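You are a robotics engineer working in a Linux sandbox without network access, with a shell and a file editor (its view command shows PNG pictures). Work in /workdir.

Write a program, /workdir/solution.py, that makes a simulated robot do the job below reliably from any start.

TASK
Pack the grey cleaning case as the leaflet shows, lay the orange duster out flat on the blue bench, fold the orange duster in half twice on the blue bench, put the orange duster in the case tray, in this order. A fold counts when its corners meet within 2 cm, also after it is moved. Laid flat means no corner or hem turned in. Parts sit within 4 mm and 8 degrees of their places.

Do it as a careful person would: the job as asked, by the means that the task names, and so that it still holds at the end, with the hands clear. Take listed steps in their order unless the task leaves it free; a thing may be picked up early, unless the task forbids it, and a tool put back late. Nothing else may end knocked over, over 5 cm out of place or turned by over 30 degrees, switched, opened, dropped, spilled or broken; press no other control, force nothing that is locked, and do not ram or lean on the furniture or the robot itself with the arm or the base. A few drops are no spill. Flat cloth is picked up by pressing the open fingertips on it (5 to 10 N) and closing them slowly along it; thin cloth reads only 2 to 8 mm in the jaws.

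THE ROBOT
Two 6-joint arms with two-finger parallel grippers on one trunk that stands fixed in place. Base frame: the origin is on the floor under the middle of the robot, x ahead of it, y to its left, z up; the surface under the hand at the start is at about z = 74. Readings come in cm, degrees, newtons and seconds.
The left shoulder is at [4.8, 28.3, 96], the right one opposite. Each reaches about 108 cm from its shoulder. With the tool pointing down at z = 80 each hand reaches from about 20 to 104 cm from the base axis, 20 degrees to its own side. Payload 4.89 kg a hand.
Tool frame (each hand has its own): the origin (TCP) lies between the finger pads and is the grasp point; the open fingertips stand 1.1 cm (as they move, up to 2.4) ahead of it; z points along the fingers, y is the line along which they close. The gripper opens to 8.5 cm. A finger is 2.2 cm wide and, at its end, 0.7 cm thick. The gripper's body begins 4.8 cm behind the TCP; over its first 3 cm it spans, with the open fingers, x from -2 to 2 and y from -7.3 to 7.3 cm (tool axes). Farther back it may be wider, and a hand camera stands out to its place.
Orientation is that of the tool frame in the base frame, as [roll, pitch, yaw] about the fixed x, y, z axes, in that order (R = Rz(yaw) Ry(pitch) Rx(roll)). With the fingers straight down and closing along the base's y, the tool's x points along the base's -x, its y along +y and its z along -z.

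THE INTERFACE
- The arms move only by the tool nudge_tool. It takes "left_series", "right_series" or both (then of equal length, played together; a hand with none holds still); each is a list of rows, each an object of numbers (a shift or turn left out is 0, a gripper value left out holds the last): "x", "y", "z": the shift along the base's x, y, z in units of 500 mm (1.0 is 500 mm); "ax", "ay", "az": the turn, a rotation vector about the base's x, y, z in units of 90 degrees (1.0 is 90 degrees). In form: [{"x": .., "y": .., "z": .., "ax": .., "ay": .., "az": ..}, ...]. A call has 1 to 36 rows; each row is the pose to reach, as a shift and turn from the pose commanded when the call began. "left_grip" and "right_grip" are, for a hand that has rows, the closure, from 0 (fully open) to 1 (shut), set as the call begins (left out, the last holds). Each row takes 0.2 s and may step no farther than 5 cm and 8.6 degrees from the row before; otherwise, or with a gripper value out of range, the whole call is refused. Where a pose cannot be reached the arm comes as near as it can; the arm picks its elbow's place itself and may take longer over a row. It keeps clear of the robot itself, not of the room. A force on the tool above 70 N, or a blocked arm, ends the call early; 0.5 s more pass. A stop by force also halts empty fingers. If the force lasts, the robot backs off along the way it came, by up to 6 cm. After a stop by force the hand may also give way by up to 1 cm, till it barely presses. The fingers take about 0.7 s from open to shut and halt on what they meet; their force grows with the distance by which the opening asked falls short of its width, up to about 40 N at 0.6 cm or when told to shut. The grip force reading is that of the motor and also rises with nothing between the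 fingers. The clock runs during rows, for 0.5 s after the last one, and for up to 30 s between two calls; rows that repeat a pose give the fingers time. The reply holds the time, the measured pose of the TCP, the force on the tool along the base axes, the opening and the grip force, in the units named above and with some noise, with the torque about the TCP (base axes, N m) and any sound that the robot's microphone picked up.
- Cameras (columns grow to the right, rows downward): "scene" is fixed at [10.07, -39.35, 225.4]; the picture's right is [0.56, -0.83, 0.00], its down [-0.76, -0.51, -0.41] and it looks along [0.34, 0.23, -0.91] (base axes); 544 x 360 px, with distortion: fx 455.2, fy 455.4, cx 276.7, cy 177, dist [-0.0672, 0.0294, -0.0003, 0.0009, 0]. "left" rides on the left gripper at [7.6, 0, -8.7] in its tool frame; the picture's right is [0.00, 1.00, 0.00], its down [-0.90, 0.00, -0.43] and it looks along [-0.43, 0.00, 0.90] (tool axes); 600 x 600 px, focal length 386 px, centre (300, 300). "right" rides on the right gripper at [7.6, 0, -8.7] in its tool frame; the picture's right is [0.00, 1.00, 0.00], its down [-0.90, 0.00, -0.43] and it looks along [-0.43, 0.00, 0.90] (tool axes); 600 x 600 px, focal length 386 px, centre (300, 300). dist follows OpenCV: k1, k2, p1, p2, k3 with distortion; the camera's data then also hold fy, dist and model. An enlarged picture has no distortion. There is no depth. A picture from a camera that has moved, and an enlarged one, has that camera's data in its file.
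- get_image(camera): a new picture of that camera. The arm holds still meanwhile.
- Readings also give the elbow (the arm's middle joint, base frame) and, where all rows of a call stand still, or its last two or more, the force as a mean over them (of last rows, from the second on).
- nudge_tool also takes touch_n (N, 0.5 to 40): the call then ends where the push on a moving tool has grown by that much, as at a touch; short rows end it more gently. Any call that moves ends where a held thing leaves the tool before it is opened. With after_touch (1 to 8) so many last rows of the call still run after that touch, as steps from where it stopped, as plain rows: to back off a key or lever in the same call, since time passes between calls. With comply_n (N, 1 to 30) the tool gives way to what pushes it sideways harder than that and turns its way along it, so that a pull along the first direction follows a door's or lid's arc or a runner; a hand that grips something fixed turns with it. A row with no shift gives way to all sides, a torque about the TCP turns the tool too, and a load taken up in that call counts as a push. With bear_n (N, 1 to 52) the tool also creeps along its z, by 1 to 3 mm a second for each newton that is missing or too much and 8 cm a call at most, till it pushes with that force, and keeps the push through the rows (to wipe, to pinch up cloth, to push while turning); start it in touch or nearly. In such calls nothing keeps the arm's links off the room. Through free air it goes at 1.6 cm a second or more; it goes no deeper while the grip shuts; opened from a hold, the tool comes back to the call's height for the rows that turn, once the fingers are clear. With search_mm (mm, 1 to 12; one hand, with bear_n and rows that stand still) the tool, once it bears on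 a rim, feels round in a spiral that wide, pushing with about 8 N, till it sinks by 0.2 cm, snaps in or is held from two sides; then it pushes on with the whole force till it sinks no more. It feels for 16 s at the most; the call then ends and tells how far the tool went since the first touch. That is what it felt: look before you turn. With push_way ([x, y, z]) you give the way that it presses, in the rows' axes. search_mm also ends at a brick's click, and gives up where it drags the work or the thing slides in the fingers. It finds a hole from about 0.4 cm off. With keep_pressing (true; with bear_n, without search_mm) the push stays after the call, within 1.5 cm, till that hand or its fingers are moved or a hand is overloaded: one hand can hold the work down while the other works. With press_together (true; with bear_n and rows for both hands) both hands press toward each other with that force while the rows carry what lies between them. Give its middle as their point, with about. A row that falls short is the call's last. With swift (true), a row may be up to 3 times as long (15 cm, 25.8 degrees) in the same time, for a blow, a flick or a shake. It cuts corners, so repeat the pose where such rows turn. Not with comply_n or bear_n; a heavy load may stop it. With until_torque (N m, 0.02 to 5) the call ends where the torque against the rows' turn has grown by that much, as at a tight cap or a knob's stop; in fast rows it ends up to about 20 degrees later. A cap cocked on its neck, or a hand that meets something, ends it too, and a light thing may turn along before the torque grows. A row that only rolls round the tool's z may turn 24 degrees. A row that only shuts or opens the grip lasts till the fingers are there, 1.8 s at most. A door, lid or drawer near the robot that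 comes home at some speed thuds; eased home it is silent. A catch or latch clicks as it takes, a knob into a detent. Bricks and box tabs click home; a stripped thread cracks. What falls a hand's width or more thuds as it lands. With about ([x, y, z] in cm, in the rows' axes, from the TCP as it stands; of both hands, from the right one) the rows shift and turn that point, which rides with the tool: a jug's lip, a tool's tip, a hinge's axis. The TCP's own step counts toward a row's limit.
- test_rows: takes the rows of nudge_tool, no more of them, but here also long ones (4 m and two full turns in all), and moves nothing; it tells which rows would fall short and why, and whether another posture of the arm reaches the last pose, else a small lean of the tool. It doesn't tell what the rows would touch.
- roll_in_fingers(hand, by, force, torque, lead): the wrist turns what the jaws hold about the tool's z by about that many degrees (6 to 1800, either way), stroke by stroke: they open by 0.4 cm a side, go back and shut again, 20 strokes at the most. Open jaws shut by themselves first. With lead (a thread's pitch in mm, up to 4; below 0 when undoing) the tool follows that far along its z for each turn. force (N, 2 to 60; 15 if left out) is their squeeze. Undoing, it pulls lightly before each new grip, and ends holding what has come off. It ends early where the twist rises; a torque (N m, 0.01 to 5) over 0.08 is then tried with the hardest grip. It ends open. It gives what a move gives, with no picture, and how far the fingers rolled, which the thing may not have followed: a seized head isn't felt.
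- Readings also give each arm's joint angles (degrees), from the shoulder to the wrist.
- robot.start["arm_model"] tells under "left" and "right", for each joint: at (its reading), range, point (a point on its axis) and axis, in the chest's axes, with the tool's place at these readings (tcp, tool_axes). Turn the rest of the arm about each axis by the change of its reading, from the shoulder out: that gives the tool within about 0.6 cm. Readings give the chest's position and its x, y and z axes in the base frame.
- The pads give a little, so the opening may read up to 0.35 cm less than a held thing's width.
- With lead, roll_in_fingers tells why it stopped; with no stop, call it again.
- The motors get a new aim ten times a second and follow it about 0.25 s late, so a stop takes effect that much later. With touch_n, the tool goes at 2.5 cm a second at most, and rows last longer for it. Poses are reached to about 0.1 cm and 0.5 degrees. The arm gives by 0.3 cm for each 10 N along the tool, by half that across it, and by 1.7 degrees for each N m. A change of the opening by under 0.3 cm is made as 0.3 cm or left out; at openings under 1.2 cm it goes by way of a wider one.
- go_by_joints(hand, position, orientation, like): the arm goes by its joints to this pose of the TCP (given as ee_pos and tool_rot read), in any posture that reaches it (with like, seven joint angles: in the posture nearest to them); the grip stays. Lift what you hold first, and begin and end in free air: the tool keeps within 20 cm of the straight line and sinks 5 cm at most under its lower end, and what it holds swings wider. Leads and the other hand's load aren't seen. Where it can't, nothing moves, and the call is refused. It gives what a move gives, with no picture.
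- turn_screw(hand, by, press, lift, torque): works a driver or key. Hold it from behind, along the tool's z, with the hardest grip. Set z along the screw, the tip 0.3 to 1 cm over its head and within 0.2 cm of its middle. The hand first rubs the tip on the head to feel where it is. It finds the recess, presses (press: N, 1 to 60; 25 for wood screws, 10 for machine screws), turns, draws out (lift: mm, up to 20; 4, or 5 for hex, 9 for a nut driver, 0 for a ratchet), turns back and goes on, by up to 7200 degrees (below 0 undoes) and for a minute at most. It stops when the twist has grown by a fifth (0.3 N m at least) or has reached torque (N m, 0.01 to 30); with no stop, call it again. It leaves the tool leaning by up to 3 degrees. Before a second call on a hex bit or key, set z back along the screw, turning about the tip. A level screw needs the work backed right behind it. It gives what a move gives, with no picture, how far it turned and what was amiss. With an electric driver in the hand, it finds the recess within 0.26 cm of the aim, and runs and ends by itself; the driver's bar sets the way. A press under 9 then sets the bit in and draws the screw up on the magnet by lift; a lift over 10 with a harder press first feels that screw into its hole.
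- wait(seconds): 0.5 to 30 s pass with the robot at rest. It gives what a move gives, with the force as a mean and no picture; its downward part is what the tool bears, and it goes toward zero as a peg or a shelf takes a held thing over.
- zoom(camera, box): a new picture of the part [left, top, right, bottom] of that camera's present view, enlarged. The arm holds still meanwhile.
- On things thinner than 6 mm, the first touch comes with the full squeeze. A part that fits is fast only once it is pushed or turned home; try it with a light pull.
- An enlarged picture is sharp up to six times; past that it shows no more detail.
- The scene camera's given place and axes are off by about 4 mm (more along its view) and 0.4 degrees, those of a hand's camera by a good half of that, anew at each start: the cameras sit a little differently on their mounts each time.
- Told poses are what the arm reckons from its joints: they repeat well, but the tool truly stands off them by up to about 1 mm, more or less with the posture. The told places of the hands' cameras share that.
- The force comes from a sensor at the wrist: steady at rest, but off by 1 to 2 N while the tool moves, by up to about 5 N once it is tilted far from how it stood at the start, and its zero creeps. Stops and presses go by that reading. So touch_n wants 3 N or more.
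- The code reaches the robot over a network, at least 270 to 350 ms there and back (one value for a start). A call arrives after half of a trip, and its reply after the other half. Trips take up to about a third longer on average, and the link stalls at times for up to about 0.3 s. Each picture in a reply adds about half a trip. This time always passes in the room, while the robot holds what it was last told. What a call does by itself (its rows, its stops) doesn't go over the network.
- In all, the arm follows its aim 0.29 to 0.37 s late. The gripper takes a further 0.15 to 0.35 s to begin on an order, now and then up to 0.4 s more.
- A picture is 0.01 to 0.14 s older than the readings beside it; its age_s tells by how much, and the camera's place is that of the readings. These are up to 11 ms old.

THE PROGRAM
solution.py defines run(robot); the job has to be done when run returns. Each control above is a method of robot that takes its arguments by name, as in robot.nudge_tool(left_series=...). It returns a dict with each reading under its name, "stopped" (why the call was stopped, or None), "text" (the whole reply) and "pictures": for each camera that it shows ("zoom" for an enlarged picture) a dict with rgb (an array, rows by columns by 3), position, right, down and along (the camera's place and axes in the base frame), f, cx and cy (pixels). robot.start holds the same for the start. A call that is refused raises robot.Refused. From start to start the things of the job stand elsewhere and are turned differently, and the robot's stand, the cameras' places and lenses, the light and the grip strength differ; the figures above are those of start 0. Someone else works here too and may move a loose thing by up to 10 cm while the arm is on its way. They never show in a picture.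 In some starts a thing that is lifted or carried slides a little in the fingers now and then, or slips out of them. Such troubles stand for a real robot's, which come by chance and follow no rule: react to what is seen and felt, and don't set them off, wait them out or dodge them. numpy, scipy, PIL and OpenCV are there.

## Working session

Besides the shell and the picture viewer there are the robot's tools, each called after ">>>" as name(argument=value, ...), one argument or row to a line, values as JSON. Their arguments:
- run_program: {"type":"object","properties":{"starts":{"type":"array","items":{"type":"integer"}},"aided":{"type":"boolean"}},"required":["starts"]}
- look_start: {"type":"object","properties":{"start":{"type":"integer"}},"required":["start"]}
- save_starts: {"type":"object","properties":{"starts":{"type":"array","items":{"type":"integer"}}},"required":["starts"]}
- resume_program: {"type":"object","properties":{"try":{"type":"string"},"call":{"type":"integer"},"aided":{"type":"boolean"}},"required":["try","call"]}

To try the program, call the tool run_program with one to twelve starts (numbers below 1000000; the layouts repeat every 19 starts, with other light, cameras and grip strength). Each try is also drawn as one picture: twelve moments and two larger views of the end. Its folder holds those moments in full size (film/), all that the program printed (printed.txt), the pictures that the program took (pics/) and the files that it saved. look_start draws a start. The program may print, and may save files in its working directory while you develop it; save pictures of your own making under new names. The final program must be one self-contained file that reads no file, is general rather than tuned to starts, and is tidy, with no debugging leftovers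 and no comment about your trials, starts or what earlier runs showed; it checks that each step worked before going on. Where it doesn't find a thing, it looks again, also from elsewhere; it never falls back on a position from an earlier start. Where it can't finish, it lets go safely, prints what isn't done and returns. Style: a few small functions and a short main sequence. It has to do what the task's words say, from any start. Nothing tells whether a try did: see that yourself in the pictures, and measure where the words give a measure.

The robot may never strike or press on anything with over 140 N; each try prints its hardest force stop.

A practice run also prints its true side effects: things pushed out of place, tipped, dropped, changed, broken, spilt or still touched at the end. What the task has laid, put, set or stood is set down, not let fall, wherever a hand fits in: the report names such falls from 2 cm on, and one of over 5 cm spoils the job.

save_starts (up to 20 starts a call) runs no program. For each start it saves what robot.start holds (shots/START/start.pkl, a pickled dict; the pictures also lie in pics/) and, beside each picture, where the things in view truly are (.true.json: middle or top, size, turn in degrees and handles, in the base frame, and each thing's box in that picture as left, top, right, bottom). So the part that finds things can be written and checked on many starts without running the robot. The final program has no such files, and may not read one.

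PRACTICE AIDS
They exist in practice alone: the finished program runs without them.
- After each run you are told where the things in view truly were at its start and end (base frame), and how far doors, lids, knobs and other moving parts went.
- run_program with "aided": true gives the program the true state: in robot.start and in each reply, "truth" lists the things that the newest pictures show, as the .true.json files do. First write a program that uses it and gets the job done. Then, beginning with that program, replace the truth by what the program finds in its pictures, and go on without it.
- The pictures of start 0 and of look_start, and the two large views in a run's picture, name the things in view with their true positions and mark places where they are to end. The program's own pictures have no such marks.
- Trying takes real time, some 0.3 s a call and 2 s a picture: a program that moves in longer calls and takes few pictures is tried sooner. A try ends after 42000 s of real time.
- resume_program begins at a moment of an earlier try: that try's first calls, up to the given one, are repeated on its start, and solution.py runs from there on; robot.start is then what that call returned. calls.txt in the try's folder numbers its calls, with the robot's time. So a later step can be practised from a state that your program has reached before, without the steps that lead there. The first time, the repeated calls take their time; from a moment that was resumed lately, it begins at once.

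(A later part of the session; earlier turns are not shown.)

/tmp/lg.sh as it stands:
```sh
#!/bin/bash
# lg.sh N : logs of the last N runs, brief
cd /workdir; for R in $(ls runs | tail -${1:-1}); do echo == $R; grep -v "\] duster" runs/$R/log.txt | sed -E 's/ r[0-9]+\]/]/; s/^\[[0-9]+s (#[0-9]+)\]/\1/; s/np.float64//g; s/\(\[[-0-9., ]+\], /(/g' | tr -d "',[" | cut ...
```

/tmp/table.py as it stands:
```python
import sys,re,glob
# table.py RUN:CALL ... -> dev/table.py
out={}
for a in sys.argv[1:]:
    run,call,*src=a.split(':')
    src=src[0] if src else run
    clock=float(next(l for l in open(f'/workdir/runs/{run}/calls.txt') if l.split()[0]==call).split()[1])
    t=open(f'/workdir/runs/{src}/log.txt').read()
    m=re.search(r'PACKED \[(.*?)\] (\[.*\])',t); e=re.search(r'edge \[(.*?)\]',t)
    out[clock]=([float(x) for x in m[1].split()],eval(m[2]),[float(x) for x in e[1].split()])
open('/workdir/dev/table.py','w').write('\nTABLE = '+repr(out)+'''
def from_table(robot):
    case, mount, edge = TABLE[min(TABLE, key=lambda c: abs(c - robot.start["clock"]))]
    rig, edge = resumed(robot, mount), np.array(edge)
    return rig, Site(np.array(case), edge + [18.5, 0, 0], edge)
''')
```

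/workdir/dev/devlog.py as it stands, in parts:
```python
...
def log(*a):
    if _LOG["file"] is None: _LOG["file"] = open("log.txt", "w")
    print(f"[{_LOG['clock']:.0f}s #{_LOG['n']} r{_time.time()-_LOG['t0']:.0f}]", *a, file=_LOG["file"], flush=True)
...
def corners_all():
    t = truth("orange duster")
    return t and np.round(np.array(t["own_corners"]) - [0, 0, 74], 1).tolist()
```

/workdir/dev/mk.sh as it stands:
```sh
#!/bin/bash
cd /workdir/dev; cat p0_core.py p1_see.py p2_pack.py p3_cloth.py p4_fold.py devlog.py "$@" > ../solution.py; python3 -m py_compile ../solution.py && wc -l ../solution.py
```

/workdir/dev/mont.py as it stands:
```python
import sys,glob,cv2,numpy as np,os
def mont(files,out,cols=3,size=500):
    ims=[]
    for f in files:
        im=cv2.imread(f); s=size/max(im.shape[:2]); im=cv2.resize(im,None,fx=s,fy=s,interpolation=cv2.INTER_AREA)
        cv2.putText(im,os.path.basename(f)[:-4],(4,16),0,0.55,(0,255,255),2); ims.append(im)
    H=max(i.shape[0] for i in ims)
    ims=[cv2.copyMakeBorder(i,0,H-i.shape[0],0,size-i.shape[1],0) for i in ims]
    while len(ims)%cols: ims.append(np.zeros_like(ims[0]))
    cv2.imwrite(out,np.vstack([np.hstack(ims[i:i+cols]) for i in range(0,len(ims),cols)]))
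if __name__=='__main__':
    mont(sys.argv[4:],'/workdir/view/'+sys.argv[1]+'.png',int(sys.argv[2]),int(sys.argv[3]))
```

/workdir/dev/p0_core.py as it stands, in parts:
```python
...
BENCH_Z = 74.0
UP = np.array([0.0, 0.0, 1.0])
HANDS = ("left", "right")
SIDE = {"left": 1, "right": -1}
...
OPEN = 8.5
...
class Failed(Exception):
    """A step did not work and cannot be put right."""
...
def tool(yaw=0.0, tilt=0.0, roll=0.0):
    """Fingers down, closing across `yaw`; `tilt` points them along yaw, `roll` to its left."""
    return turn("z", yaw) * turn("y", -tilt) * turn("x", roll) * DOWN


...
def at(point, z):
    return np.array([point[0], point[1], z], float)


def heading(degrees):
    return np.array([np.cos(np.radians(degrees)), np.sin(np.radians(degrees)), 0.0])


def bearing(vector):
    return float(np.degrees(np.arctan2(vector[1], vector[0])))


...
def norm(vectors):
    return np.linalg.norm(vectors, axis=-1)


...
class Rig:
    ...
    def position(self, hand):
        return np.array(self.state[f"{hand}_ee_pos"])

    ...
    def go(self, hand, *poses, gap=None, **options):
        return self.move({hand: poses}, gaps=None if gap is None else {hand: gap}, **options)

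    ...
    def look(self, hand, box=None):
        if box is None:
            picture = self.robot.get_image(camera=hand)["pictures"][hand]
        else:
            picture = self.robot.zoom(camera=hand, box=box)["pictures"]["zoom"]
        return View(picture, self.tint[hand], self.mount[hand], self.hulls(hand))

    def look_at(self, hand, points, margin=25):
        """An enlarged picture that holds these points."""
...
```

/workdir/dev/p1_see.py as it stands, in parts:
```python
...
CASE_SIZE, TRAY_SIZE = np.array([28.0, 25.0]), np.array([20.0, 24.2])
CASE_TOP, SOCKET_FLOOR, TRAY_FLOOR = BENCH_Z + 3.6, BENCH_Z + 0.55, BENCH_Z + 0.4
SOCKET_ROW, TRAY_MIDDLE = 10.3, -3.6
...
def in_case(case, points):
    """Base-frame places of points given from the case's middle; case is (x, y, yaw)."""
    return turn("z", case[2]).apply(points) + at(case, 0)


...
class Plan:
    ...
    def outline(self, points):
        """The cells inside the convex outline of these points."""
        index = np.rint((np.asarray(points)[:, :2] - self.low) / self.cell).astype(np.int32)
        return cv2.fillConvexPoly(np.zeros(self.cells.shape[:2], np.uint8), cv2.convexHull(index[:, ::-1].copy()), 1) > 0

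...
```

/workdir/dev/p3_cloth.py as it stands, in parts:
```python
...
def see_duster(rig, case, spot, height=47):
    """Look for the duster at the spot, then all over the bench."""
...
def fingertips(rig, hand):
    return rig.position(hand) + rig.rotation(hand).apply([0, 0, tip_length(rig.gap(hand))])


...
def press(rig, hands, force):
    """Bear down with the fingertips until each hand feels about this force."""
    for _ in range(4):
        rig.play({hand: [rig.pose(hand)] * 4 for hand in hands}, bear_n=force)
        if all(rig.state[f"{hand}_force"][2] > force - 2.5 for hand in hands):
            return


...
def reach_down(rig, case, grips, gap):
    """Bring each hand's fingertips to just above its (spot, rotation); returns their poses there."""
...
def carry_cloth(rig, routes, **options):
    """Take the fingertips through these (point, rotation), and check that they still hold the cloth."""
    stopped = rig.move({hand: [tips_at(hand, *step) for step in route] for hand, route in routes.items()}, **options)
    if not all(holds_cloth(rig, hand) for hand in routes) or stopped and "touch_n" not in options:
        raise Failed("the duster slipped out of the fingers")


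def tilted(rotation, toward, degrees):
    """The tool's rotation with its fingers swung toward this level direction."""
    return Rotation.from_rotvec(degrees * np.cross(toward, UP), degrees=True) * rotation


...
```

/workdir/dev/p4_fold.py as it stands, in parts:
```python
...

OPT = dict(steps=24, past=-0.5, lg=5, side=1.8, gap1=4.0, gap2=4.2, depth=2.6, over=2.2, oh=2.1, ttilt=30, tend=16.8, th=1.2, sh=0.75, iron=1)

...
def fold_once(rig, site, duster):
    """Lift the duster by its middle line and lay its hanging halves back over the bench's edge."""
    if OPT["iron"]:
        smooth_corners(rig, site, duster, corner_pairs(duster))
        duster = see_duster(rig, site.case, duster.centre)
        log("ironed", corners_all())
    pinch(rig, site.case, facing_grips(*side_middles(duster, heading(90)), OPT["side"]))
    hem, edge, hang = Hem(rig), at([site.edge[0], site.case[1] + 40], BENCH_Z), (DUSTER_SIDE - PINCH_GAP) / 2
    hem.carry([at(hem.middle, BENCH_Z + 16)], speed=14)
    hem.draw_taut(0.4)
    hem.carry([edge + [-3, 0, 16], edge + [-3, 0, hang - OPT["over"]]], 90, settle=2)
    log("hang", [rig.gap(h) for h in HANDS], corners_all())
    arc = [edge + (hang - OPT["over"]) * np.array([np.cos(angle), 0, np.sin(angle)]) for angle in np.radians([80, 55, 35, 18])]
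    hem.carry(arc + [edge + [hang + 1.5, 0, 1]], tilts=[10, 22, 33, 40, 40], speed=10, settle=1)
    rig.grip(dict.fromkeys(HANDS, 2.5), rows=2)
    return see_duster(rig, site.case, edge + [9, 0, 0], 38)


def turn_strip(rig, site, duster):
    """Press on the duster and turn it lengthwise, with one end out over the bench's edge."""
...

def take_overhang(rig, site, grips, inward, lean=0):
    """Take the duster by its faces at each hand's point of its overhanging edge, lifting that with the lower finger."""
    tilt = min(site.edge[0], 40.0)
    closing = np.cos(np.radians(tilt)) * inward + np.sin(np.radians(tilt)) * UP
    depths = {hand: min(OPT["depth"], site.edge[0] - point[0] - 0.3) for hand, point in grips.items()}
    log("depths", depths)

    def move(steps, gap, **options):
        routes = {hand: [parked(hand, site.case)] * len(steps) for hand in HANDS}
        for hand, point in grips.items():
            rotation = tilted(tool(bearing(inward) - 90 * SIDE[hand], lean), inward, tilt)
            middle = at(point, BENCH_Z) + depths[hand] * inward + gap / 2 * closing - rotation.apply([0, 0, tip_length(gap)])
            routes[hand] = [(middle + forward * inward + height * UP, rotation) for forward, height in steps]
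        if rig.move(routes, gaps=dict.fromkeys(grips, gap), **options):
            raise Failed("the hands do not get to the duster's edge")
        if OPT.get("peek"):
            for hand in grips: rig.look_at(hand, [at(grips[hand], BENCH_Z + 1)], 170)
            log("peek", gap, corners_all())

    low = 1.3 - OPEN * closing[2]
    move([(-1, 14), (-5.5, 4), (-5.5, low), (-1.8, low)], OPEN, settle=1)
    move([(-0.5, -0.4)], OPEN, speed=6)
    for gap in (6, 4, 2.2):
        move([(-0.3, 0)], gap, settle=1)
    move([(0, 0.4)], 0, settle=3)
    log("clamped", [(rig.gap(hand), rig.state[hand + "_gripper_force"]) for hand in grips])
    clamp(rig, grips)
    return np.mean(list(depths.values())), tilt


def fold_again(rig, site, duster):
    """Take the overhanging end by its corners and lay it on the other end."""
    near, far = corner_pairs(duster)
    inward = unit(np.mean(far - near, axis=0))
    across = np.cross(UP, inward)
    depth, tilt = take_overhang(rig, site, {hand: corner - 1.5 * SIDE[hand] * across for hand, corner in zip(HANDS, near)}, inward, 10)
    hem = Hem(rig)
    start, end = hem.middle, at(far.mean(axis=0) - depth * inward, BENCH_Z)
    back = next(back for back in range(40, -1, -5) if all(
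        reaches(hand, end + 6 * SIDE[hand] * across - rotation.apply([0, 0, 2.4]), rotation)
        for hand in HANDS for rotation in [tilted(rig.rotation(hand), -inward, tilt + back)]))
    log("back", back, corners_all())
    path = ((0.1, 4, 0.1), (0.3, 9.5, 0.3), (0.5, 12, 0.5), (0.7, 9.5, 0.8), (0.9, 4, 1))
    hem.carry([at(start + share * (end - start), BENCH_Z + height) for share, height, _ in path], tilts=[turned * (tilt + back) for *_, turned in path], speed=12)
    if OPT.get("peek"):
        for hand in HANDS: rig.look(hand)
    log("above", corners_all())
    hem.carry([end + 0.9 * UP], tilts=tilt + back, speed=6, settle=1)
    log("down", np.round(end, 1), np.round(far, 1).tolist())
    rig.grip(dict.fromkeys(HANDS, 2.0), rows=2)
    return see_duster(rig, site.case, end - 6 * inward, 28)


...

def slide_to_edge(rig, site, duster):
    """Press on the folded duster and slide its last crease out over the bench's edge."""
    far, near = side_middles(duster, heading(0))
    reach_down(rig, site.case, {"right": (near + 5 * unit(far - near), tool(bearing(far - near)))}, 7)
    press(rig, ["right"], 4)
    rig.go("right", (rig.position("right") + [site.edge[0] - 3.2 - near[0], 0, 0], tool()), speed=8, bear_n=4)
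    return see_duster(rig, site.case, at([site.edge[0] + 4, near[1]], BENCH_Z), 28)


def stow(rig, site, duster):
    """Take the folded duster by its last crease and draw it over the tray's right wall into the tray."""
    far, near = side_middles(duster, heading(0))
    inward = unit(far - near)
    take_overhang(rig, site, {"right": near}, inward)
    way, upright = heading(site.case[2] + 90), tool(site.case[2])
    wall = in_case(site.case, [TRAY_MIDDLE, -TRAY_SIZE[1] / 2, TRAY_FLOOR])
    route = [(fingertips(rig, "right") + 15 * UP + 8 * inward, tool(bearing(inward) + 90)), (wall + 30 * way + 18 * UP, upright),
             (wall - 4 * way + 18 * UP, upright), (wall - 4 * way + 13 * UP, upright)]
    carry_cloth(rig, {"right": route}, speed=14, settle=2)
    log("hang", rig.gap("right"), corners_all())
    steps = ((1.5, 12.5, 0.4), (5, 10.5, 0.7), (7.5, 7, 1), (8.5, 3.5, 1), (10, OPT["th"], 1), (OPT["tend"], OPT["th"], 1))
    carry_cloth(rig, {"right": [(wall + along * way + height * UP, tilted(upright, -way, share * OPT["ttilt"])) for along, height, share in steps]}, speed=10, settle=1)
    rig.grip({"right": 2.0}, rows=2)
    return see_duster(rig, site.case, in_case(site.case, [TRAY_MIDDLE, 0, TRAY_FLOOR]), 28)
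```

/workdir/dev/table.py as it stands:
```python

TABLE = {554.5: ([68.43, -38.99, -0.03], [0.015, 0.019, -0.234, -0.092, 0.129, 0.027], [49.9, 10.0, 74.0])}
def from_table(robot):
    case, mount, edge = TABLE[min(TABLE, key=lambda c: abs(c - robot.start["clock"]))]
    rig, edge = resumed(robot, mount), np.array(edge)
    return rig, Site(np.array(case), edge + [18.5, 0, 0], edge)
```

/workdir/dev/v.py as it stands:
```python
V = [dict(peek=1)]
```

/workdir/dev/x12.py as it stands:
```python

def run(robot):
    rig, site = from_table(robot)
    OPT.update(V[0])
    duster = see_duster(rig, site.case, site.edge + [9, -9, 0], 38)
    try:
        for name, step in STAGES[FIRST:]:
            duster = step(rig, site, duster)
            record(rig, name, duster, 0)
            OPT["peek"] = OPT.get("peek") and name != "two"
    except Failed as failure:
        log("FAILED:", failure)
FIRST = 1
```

```bash
cd /workdir/dev; python3 - <<'E'
import re
s=open('p4_fold.py').read()
s=s.replace('sh=0.75, iron=1)','sh=0.75, iron=1, oh2=4.2, stow=2)').replace('depth=2.6','depth=3.7')
s=s.replace('''    def move(steps, gap, **options):''','''    def move(steps, gap, **options):''')
s=s.replace('''        if rig.move(routes, gaps=dict.fromkeys(grips, gap), **options):
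            raise Failed("the hands do not get to the duster's edge")
        if OPT.get("peek"):
            for hand in grips: rig.look_at(hand, [at(grips[hand], BENCH_Z + 1)], 170)
            log("peek", gap, corners_all())
''','''        if rig.move(routes, **options):
            raise Failed("the hands do not get to the duster's edge")
''')
s=s.replace('''    move([(-1, 14), (-5.5, 4), (-5.5, low), (-1.8, low)], OPEN, settle=1)
    move([(-0.5, -0.4)], OPEN, speed=6)
    for gap in (6, 4, 2.2):
        move([(-0.3, 0)], gap, settle=1)
    move([(0, 0.4)], 0, settle=3)
''','''    clear = -3.3 - max(depths.values())
    move([(-1, 14), (clear, 4), (clear, low), (-2.2, low)], OPEN, settle=1)
    move([(-0.4, -0.4)], OPEN, speed=6)
    for gap, forward, height in ((6.5, -0.3, -0.2), (4.5, -0.2, 0), (2.4, -0.1, 0.2), (0, 0, 0.4)):
        move([(forward, height)], gap)
        rig.grip(dict.fromkeys(grips, gap))
        if OPT.get("peek"):
            for hand in grips: rig.look_at(hand, [at(grips[hand], BENCH_Z + 1)], 170)
            log("peek", gap, corners_all())
''')
s=s.replace('site.edge[0] - 3.2 - near[0]','site.edge[0] - OPT["oh2"] - near[0]')
s=s.replace('''    take_overhang(rig, site, {"right": near}, inward)
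''','''    depth, tilt = take_overhang(rig, site, {"right": near}, inward)
    if OPT["stow"] == 2:
        return stow2(rig, site, inward, depth, tilt)
''')
s+='''

def stow2(rig, site, inward, depth, tilt):
    start, back = fingertips(rig, "right"), heading(site.case[2] + 90)
    wall = in_case(site.case, [TRAY_MIDDLE, TRAY_SIZE[1] / 2, TRAY_FLOOR])

    def grip(yaw, tilt=tilt):
        return tilted(tool(yaw + 90), heading(yaw), tilt)

    pivot = start + OPT.get("piv", 7) * inward
    route = [(pivot - OPT.get("piv", 7) * heading(yaw) + height * UP, grip(yaw))
             for yaw, height in zip(np.linspace(bearing(inward), bearing(back), 5), (2, 3, 3, 3, 3))]
    carry_cloth(rig, {"right": route}, speed=8)
    if OPT.get("peek"): rig.look("right"); log("swung", rig.gap("right"), corners_all())
    steps = ((-8, 3), (-3, 5.2))
    carry_cloth(rig, {"right": [(wall - along * back + height * UP, grip(bearing(back))) for along, height in steps]}, speed=8)
    if OPT.get("peek"): rig.look("right"); log("before", rig.gap("right"), corners_all())
    steps = ((4, 5.2), (9, 3), (12, OPT["th"]), (OPT["tend"], OPT["th"]))
    carry_cloth(rig, {"right": [(wall - along * back + height * UP, grip(bearing(back))) for along, height in steps]}, speed=8, settle=1)
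    if OPT.get("peek"): rig.look("right"); log("in", rig.gap("right"), corners_all())
    rig.grip({"right": 2.0}, rows=2)
    return see_duster(rig, site.case, in_case(site.case, [TRAY_MIDDLE, 0, TRAY_FLOOR]), 28)
'''
open('p4_fold.py','w').write(s)
E
python3 /tmp/table.py 060_start34:275:052_start34 057_start34:227:052_start34
sed -i 's/^FIRST = .*/FIRST = 4/; s/site.edge + \[9, -9, 0\], 38/site.edge + [18, -9, 0], 38/' x12.py; ./mk.sh cyc.py table.py x12.py v.py
```

```text
1654 ../solution.py
```

>>> resume_program(
  try="060_start34",
  call=275,
  aided=true,
)

```text
start 34: the program ran to its end; ended at 702 s after 29 calls; force stops 0; side effects: ck cloth is still touched; picture: runs/061_start34/film.png
truly, at the start (base frame, cm): contact cleaner can middle [67.4, -4.0, 80.2], turned 37.0 degrees; swab tube middle [68.7, 8.8, 78.4], turned 114.0 degrees; polish jar middle [58.1, 38.5, 76.7], turned 47.0 degrees; dusting brush middle [56.8, 18.7, 74.8], turned -98.0 degrees; spirit bottle middle [69.2, 31.4, 78.1], turned -158.0 degrees; dial oil vial middle [67.0, 13.5, 77.9], turned -61.0 degrees; orange duster middle [81.1, 23.1, 75.9], its own corners [[77.1, 23.9, 74.1], [84.1, 16.5, 74.1], [77.0, 20.4, 79.8], [84.5, 35.8, 74.5]], 23% lying open; blue bench top [84.8, -8.5, 74.0], turned -90.0 degrees; case tray top [64.7, -39.0, 74.4], turned -90.0 degrees; grey cleaning case middle [68.3, -39.0, 75.8], turned -90.0 degrees
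truly, at the end (base frame, cm): contact cleaner can middle [78.7, -29.3, 80.8], turned 36.0 degrees; swab tube middle [78.7, -34.0, 79.0], turned 113.0 degrees; polish jar middle [78.7, -38.2, 77.4], turned 46.0 degrees; dusting brush middle [78.7, -42.3, 80.7], turned -90.0 degrees; spirit bottle middle [78.7, -45.8, 78.7], turned -158.0 degrees; dial oil vial middle [78.7, -49.5, 78.5], turned -60.0 degrees; orange duster middle [58.1, -6.3, 75.6], its own corners [[51.3, 0.2, 74.3], [51.4, -0.1, 74.5], [51.7, -0.2, 74.7], [51.1, 0.1, 74.1]], 20% lying open; blue bench top [84.8, -8.5, 74.0], turned -90.0 degrees; case tray top [64.7, -39.0, 74.4], turned -90.0 degrees; grey cleaning case middle [68.3, -39.0, 75.8], turned -90.0 degrees
```

```bash
cd /workdir; /tmp/lg.sh 1 200; ls runs | tail -1; ls runs/$(ls runs | tail -1)/pics/*.png | wc -l
```

```text
== 061_start34
#12 REC 0 slid 0.9 6 60.0 8.2 0.3] 59.8 8.0 0.5] 59.5 7.8 0.8] 59.5 8.4 0.1]]
#12 depths {right: (1.9350610351723432)}
#17 peek 6.5 60.0 8.2 0.3] 59.8 8.0 0.5] 59.7 7.8 0.8] 59.6 8.4 0.1]]
#20 peek 4.5 60.0 8.2 0.3] 59.9 8.0 0.5] 59.7 7.8 0.8] 59.6 8.4 0.1]]
#23 peek 2.4 60.1 8.2 0.3] 59.9 8.0 0.5] 59.7 7.8 0.8] 59.6 8.4 0.1]]
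#26 peek 0 59.5 8.1 0.3] 59.2 7.9 0.5] 59.1 7.6 0.8] 59.1 8.3 0.1]]
#26 clamped (0.6 16.5)]
#28 swung 0.4 49.9 3.3 0.3] 50.1 3.1 0.4] 50.4 2.9 0.7] 49.8 3.3 0.1]]
#29 FAILED: the duster slipped out of the fingers
061_start34
11
```

```bash
cd /workdir; grep -A22 "^#29" runs/061_start34/texts.txt | cut -c1-400 | grep -v -E "elbow|torque|chest"; python3 dev/mont.py a 4 480 $(ls runs/061_start34/pics/*.png | tail -8)
```

```text
#29 clock: 702.2
left_ee_pos: [45.96, 49.99, 115.94]
left_tool_rot: [-179.8, -0.1, -179.8]
left_force: [0.3, 0.5, 0.1]
left_finger_gap: 8.53
left_gripper_force: 0.0
left_joint angles: [-30.6, -14.4, 0.0, 100.0, 85.4, 89.8, -30.4]
right_ee_pos: [58.53, -10.5, 79.23]
right_tool_rot: [-140.1, -0.3, -0.7]
right_force: [0.6, -0.5, -0.7]
right_finger_gap: 0.4
right_gripper_force: 30.3
right_joint angles: [2.8, 33.8, 0.0, 116.7, 153.7, 50.2, -175.4]
right hand out of reach, approached as far as the arm can: row 4 (row 4: joint 6 at its end (1 is at the shoulder); short by 1.6 cm and 1.0 degrees)
right joints allow a turn about the tool's z of: [350.0, 0.0]
```

View /workdir/view/a.png

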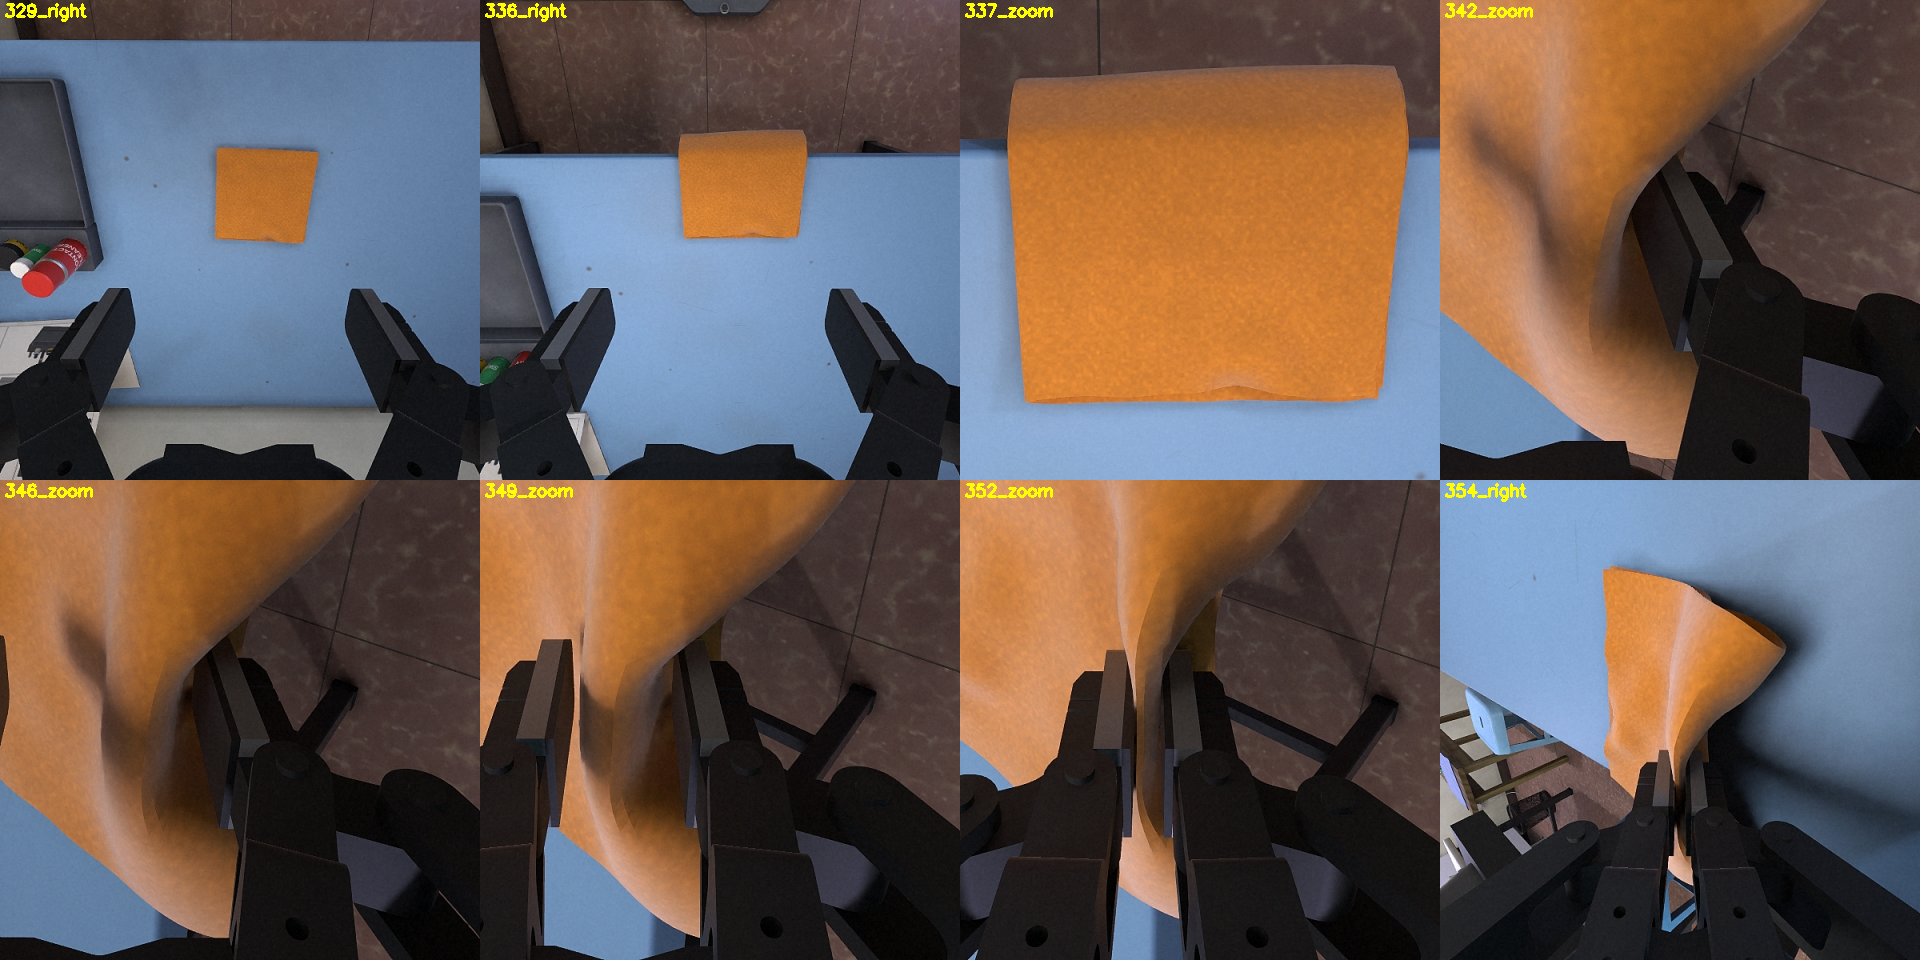

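```bash
cd /workdir/dev; python3 - <<'E'
s=open('p4_fold.py').read()
s=s.replace('def take_overhang(rig, site, grips, inward, lean=0):','def take_overhang(rig, site, grips, inward):')
s=s.replace('for hand, point in grips.items()}\n    log("depths"','for hand, (point, _) in grips.items()}\n    log("depths"')
s=s.replace('''        for hand, point in grips.items():
            rotation = tilted(tool(bearing(inward) - 90 * SIDE[hand], lean), inward, tilt)
''','''        for hand, (point, upright) in grips.items():
            rotation = tilted(upright, inward, tilt)
''')
s=s.replace('[at(grips[hand], BENCH_Z + 1)]','[at(grips[hand][0], BENCH_Z + 1)]')
s=s.replace('''    across = np.cross(UP, inward)
    depth, tilt = take_overhang(rig, site, {hand: corner - 1.5 * SIDE[hand] * across for hand, corner in zip(HANDS, near)}, inward, 10)
''','''    across = np.cross(UP, inward)
    depth, tilt = take_overhang(rig, site, {hand: (corner - 1.5 * SIDE[hand] * across, tool(bearing(inward) - 90 * SIDE[hand], 10))
                                            for hand, corner in zip(HANDS, near)}, inward)
''')
s=s.replace('take_overhang(rig, site, {"right": near}, inward)','take_overhang(rig, site, {"right": (near, tool(bearing(inward) + (90 if OPT["stow"] == 1 else -90)))}, inward)')
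s=s.replace('tilted(tool(yaw + 90), heading(yaw), tilt)','tilted(tool(yaw - 90), heading(yaw), tilt)')
s=s.replace('''        if OPT.get("peek"):
            for hand in grips: rig.look_at''','''        if OPT.get("peek") == 2:
            for hand in grips: rig.look_at''')
open('p4_fold.py','w').write(s)
E
./mk.sh cyc.py table.py x12.py v.py
```

```text
1655 ../solution.py
```

>>> resume_program(
  try="060_start34",
  call=275,
  aided=true,
)

```text
start 34: the program ran to its end; ended at 710 s after 29 calls; force stops 0; side effects: ck cloth is still touched; picture: runs/062_start34/film.png
truly, at the start (base frame, cm): contact cleaner can middle [67.4, -4.0, 80.2], turned 37.0 degrees; swab tube middle [68.7, 8.8, 78.4], turned 114.0 degrees; polish jar middle [58.1, 38.5, 76.7], turned 47.0 degrees; dusting brush middle [56.8, 18.7, 74.8], turned -98.0 degrees; spirit bottle middle [69.2, 31.4, 78.1], turned -158.0 degrees; dial oil vial middle [67.0, 13.5, 77.9], turned -61.0 degrees; orange duster middle [81.1, 23.1, 75.9], its own corners [[77.1, 23.9, 74.1], [84.1, 16.5, 74.1], [77.0, 20.4, 79.8], [84.5, 35.8, 74.5]], 23% lying open; blue bench top [84.8, -8.5, 74.0], turned -90.0 degrees; case tray top [64.7, -39.0, 74.4], turned -90.0 degrees; grey cleaning case middle [68.3, -39.0, 75.8], turned -90.0 degrees
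truly, at the end (base frame, cm): contact cleaner can middle [78.7, -29.3, 80.8], turned 36.0 degrees; swab tube middle [78.7, -34.0, 79.0], turned 113.0 degrees; polish jar middle [78.7, -38.2, 77.3], turned 46.0 degrees; dusting brush middle [78.7, -42.3, 80.7], turned -90.0 degrees; spirit bottle middle [78.7, -45.8, 78.7], turned -158.0 degrees; dial oil vial middle [78.7, -49.5, 78.5], turned -60.0 degrees; orange duster middle [64.3, -37.4, 75.3], its own corners [[57.3, -31.4, 74.8], [57.3, -31.7, 75.0], [57.6, -31.7, 75.1], [58.4, -28.6, 74.5]], 22% lying open; blue bench top [84.8, -8.5, 74.0], turned -90.0 degrees; case tray top [64.7, -39.0, 74.4], turned -90.0 degrees; grey cleaning case middle [68.3, -39.0, 75.8], turned -90.0 degrees; leaflet middle [105.2, -46.0, 87.3], turned -86.0 degrees
```

```bash
cd /workdir; /tmp/lg.sh 1 200; R=$(ls runs | tail -1); python3 dev/mont.py a 3 480 $(ls runs/$R/pics/*.png | tail -6)
```

```text
== 062_start34
#12 REC 0 slid 0.9 6 59.9 8.2 0.3] 59.7 8.0 0.5] 59.5 7.8 0.8] 59.5 8.4 0.1]]
#12 depths {right: (1.9785246875196136)}
#22 clamped (0.65 11.7)]
#26 swung 0.4 49.6 2.8 0.4] 49.8 2.5 0.6] 50.1 2.4 0.8] 49.6 3.0 0.1]]
#28 before 0.4 57.4 -16.7 0.3] 57.6 -16.8 0.4] 57.8 -17.0 0.6] 57.3 -16.4 0.1]]
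#29 STOP stopped in row 16 (right hand): the arm was blocked (forearm on something outside)
#29 FAILED: the duster slipped out of the fingers
```

View /workdir/view/a.png

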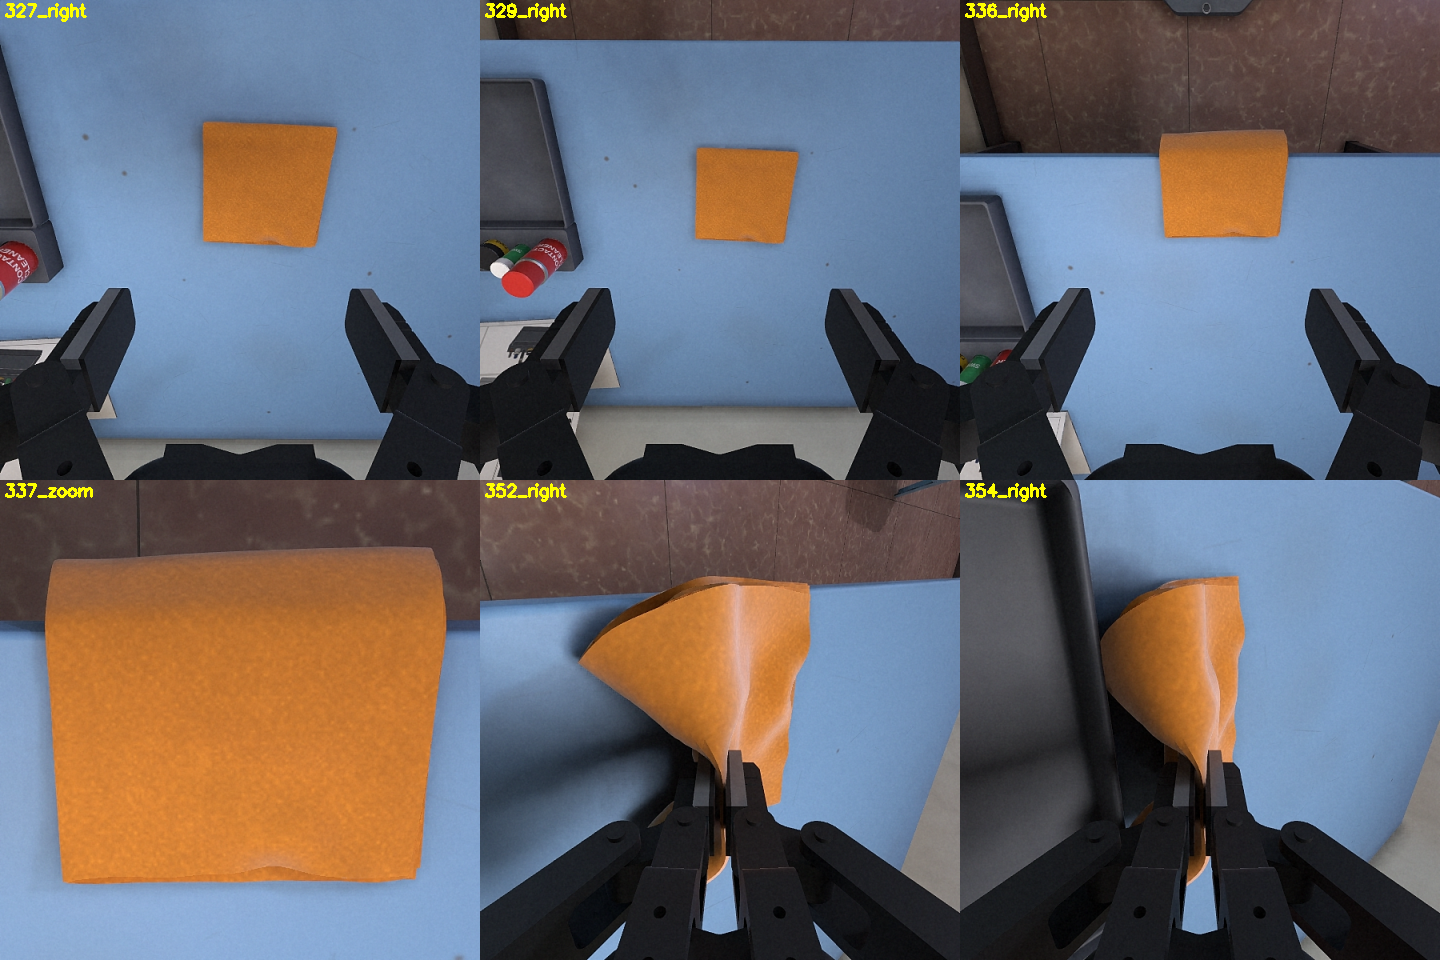

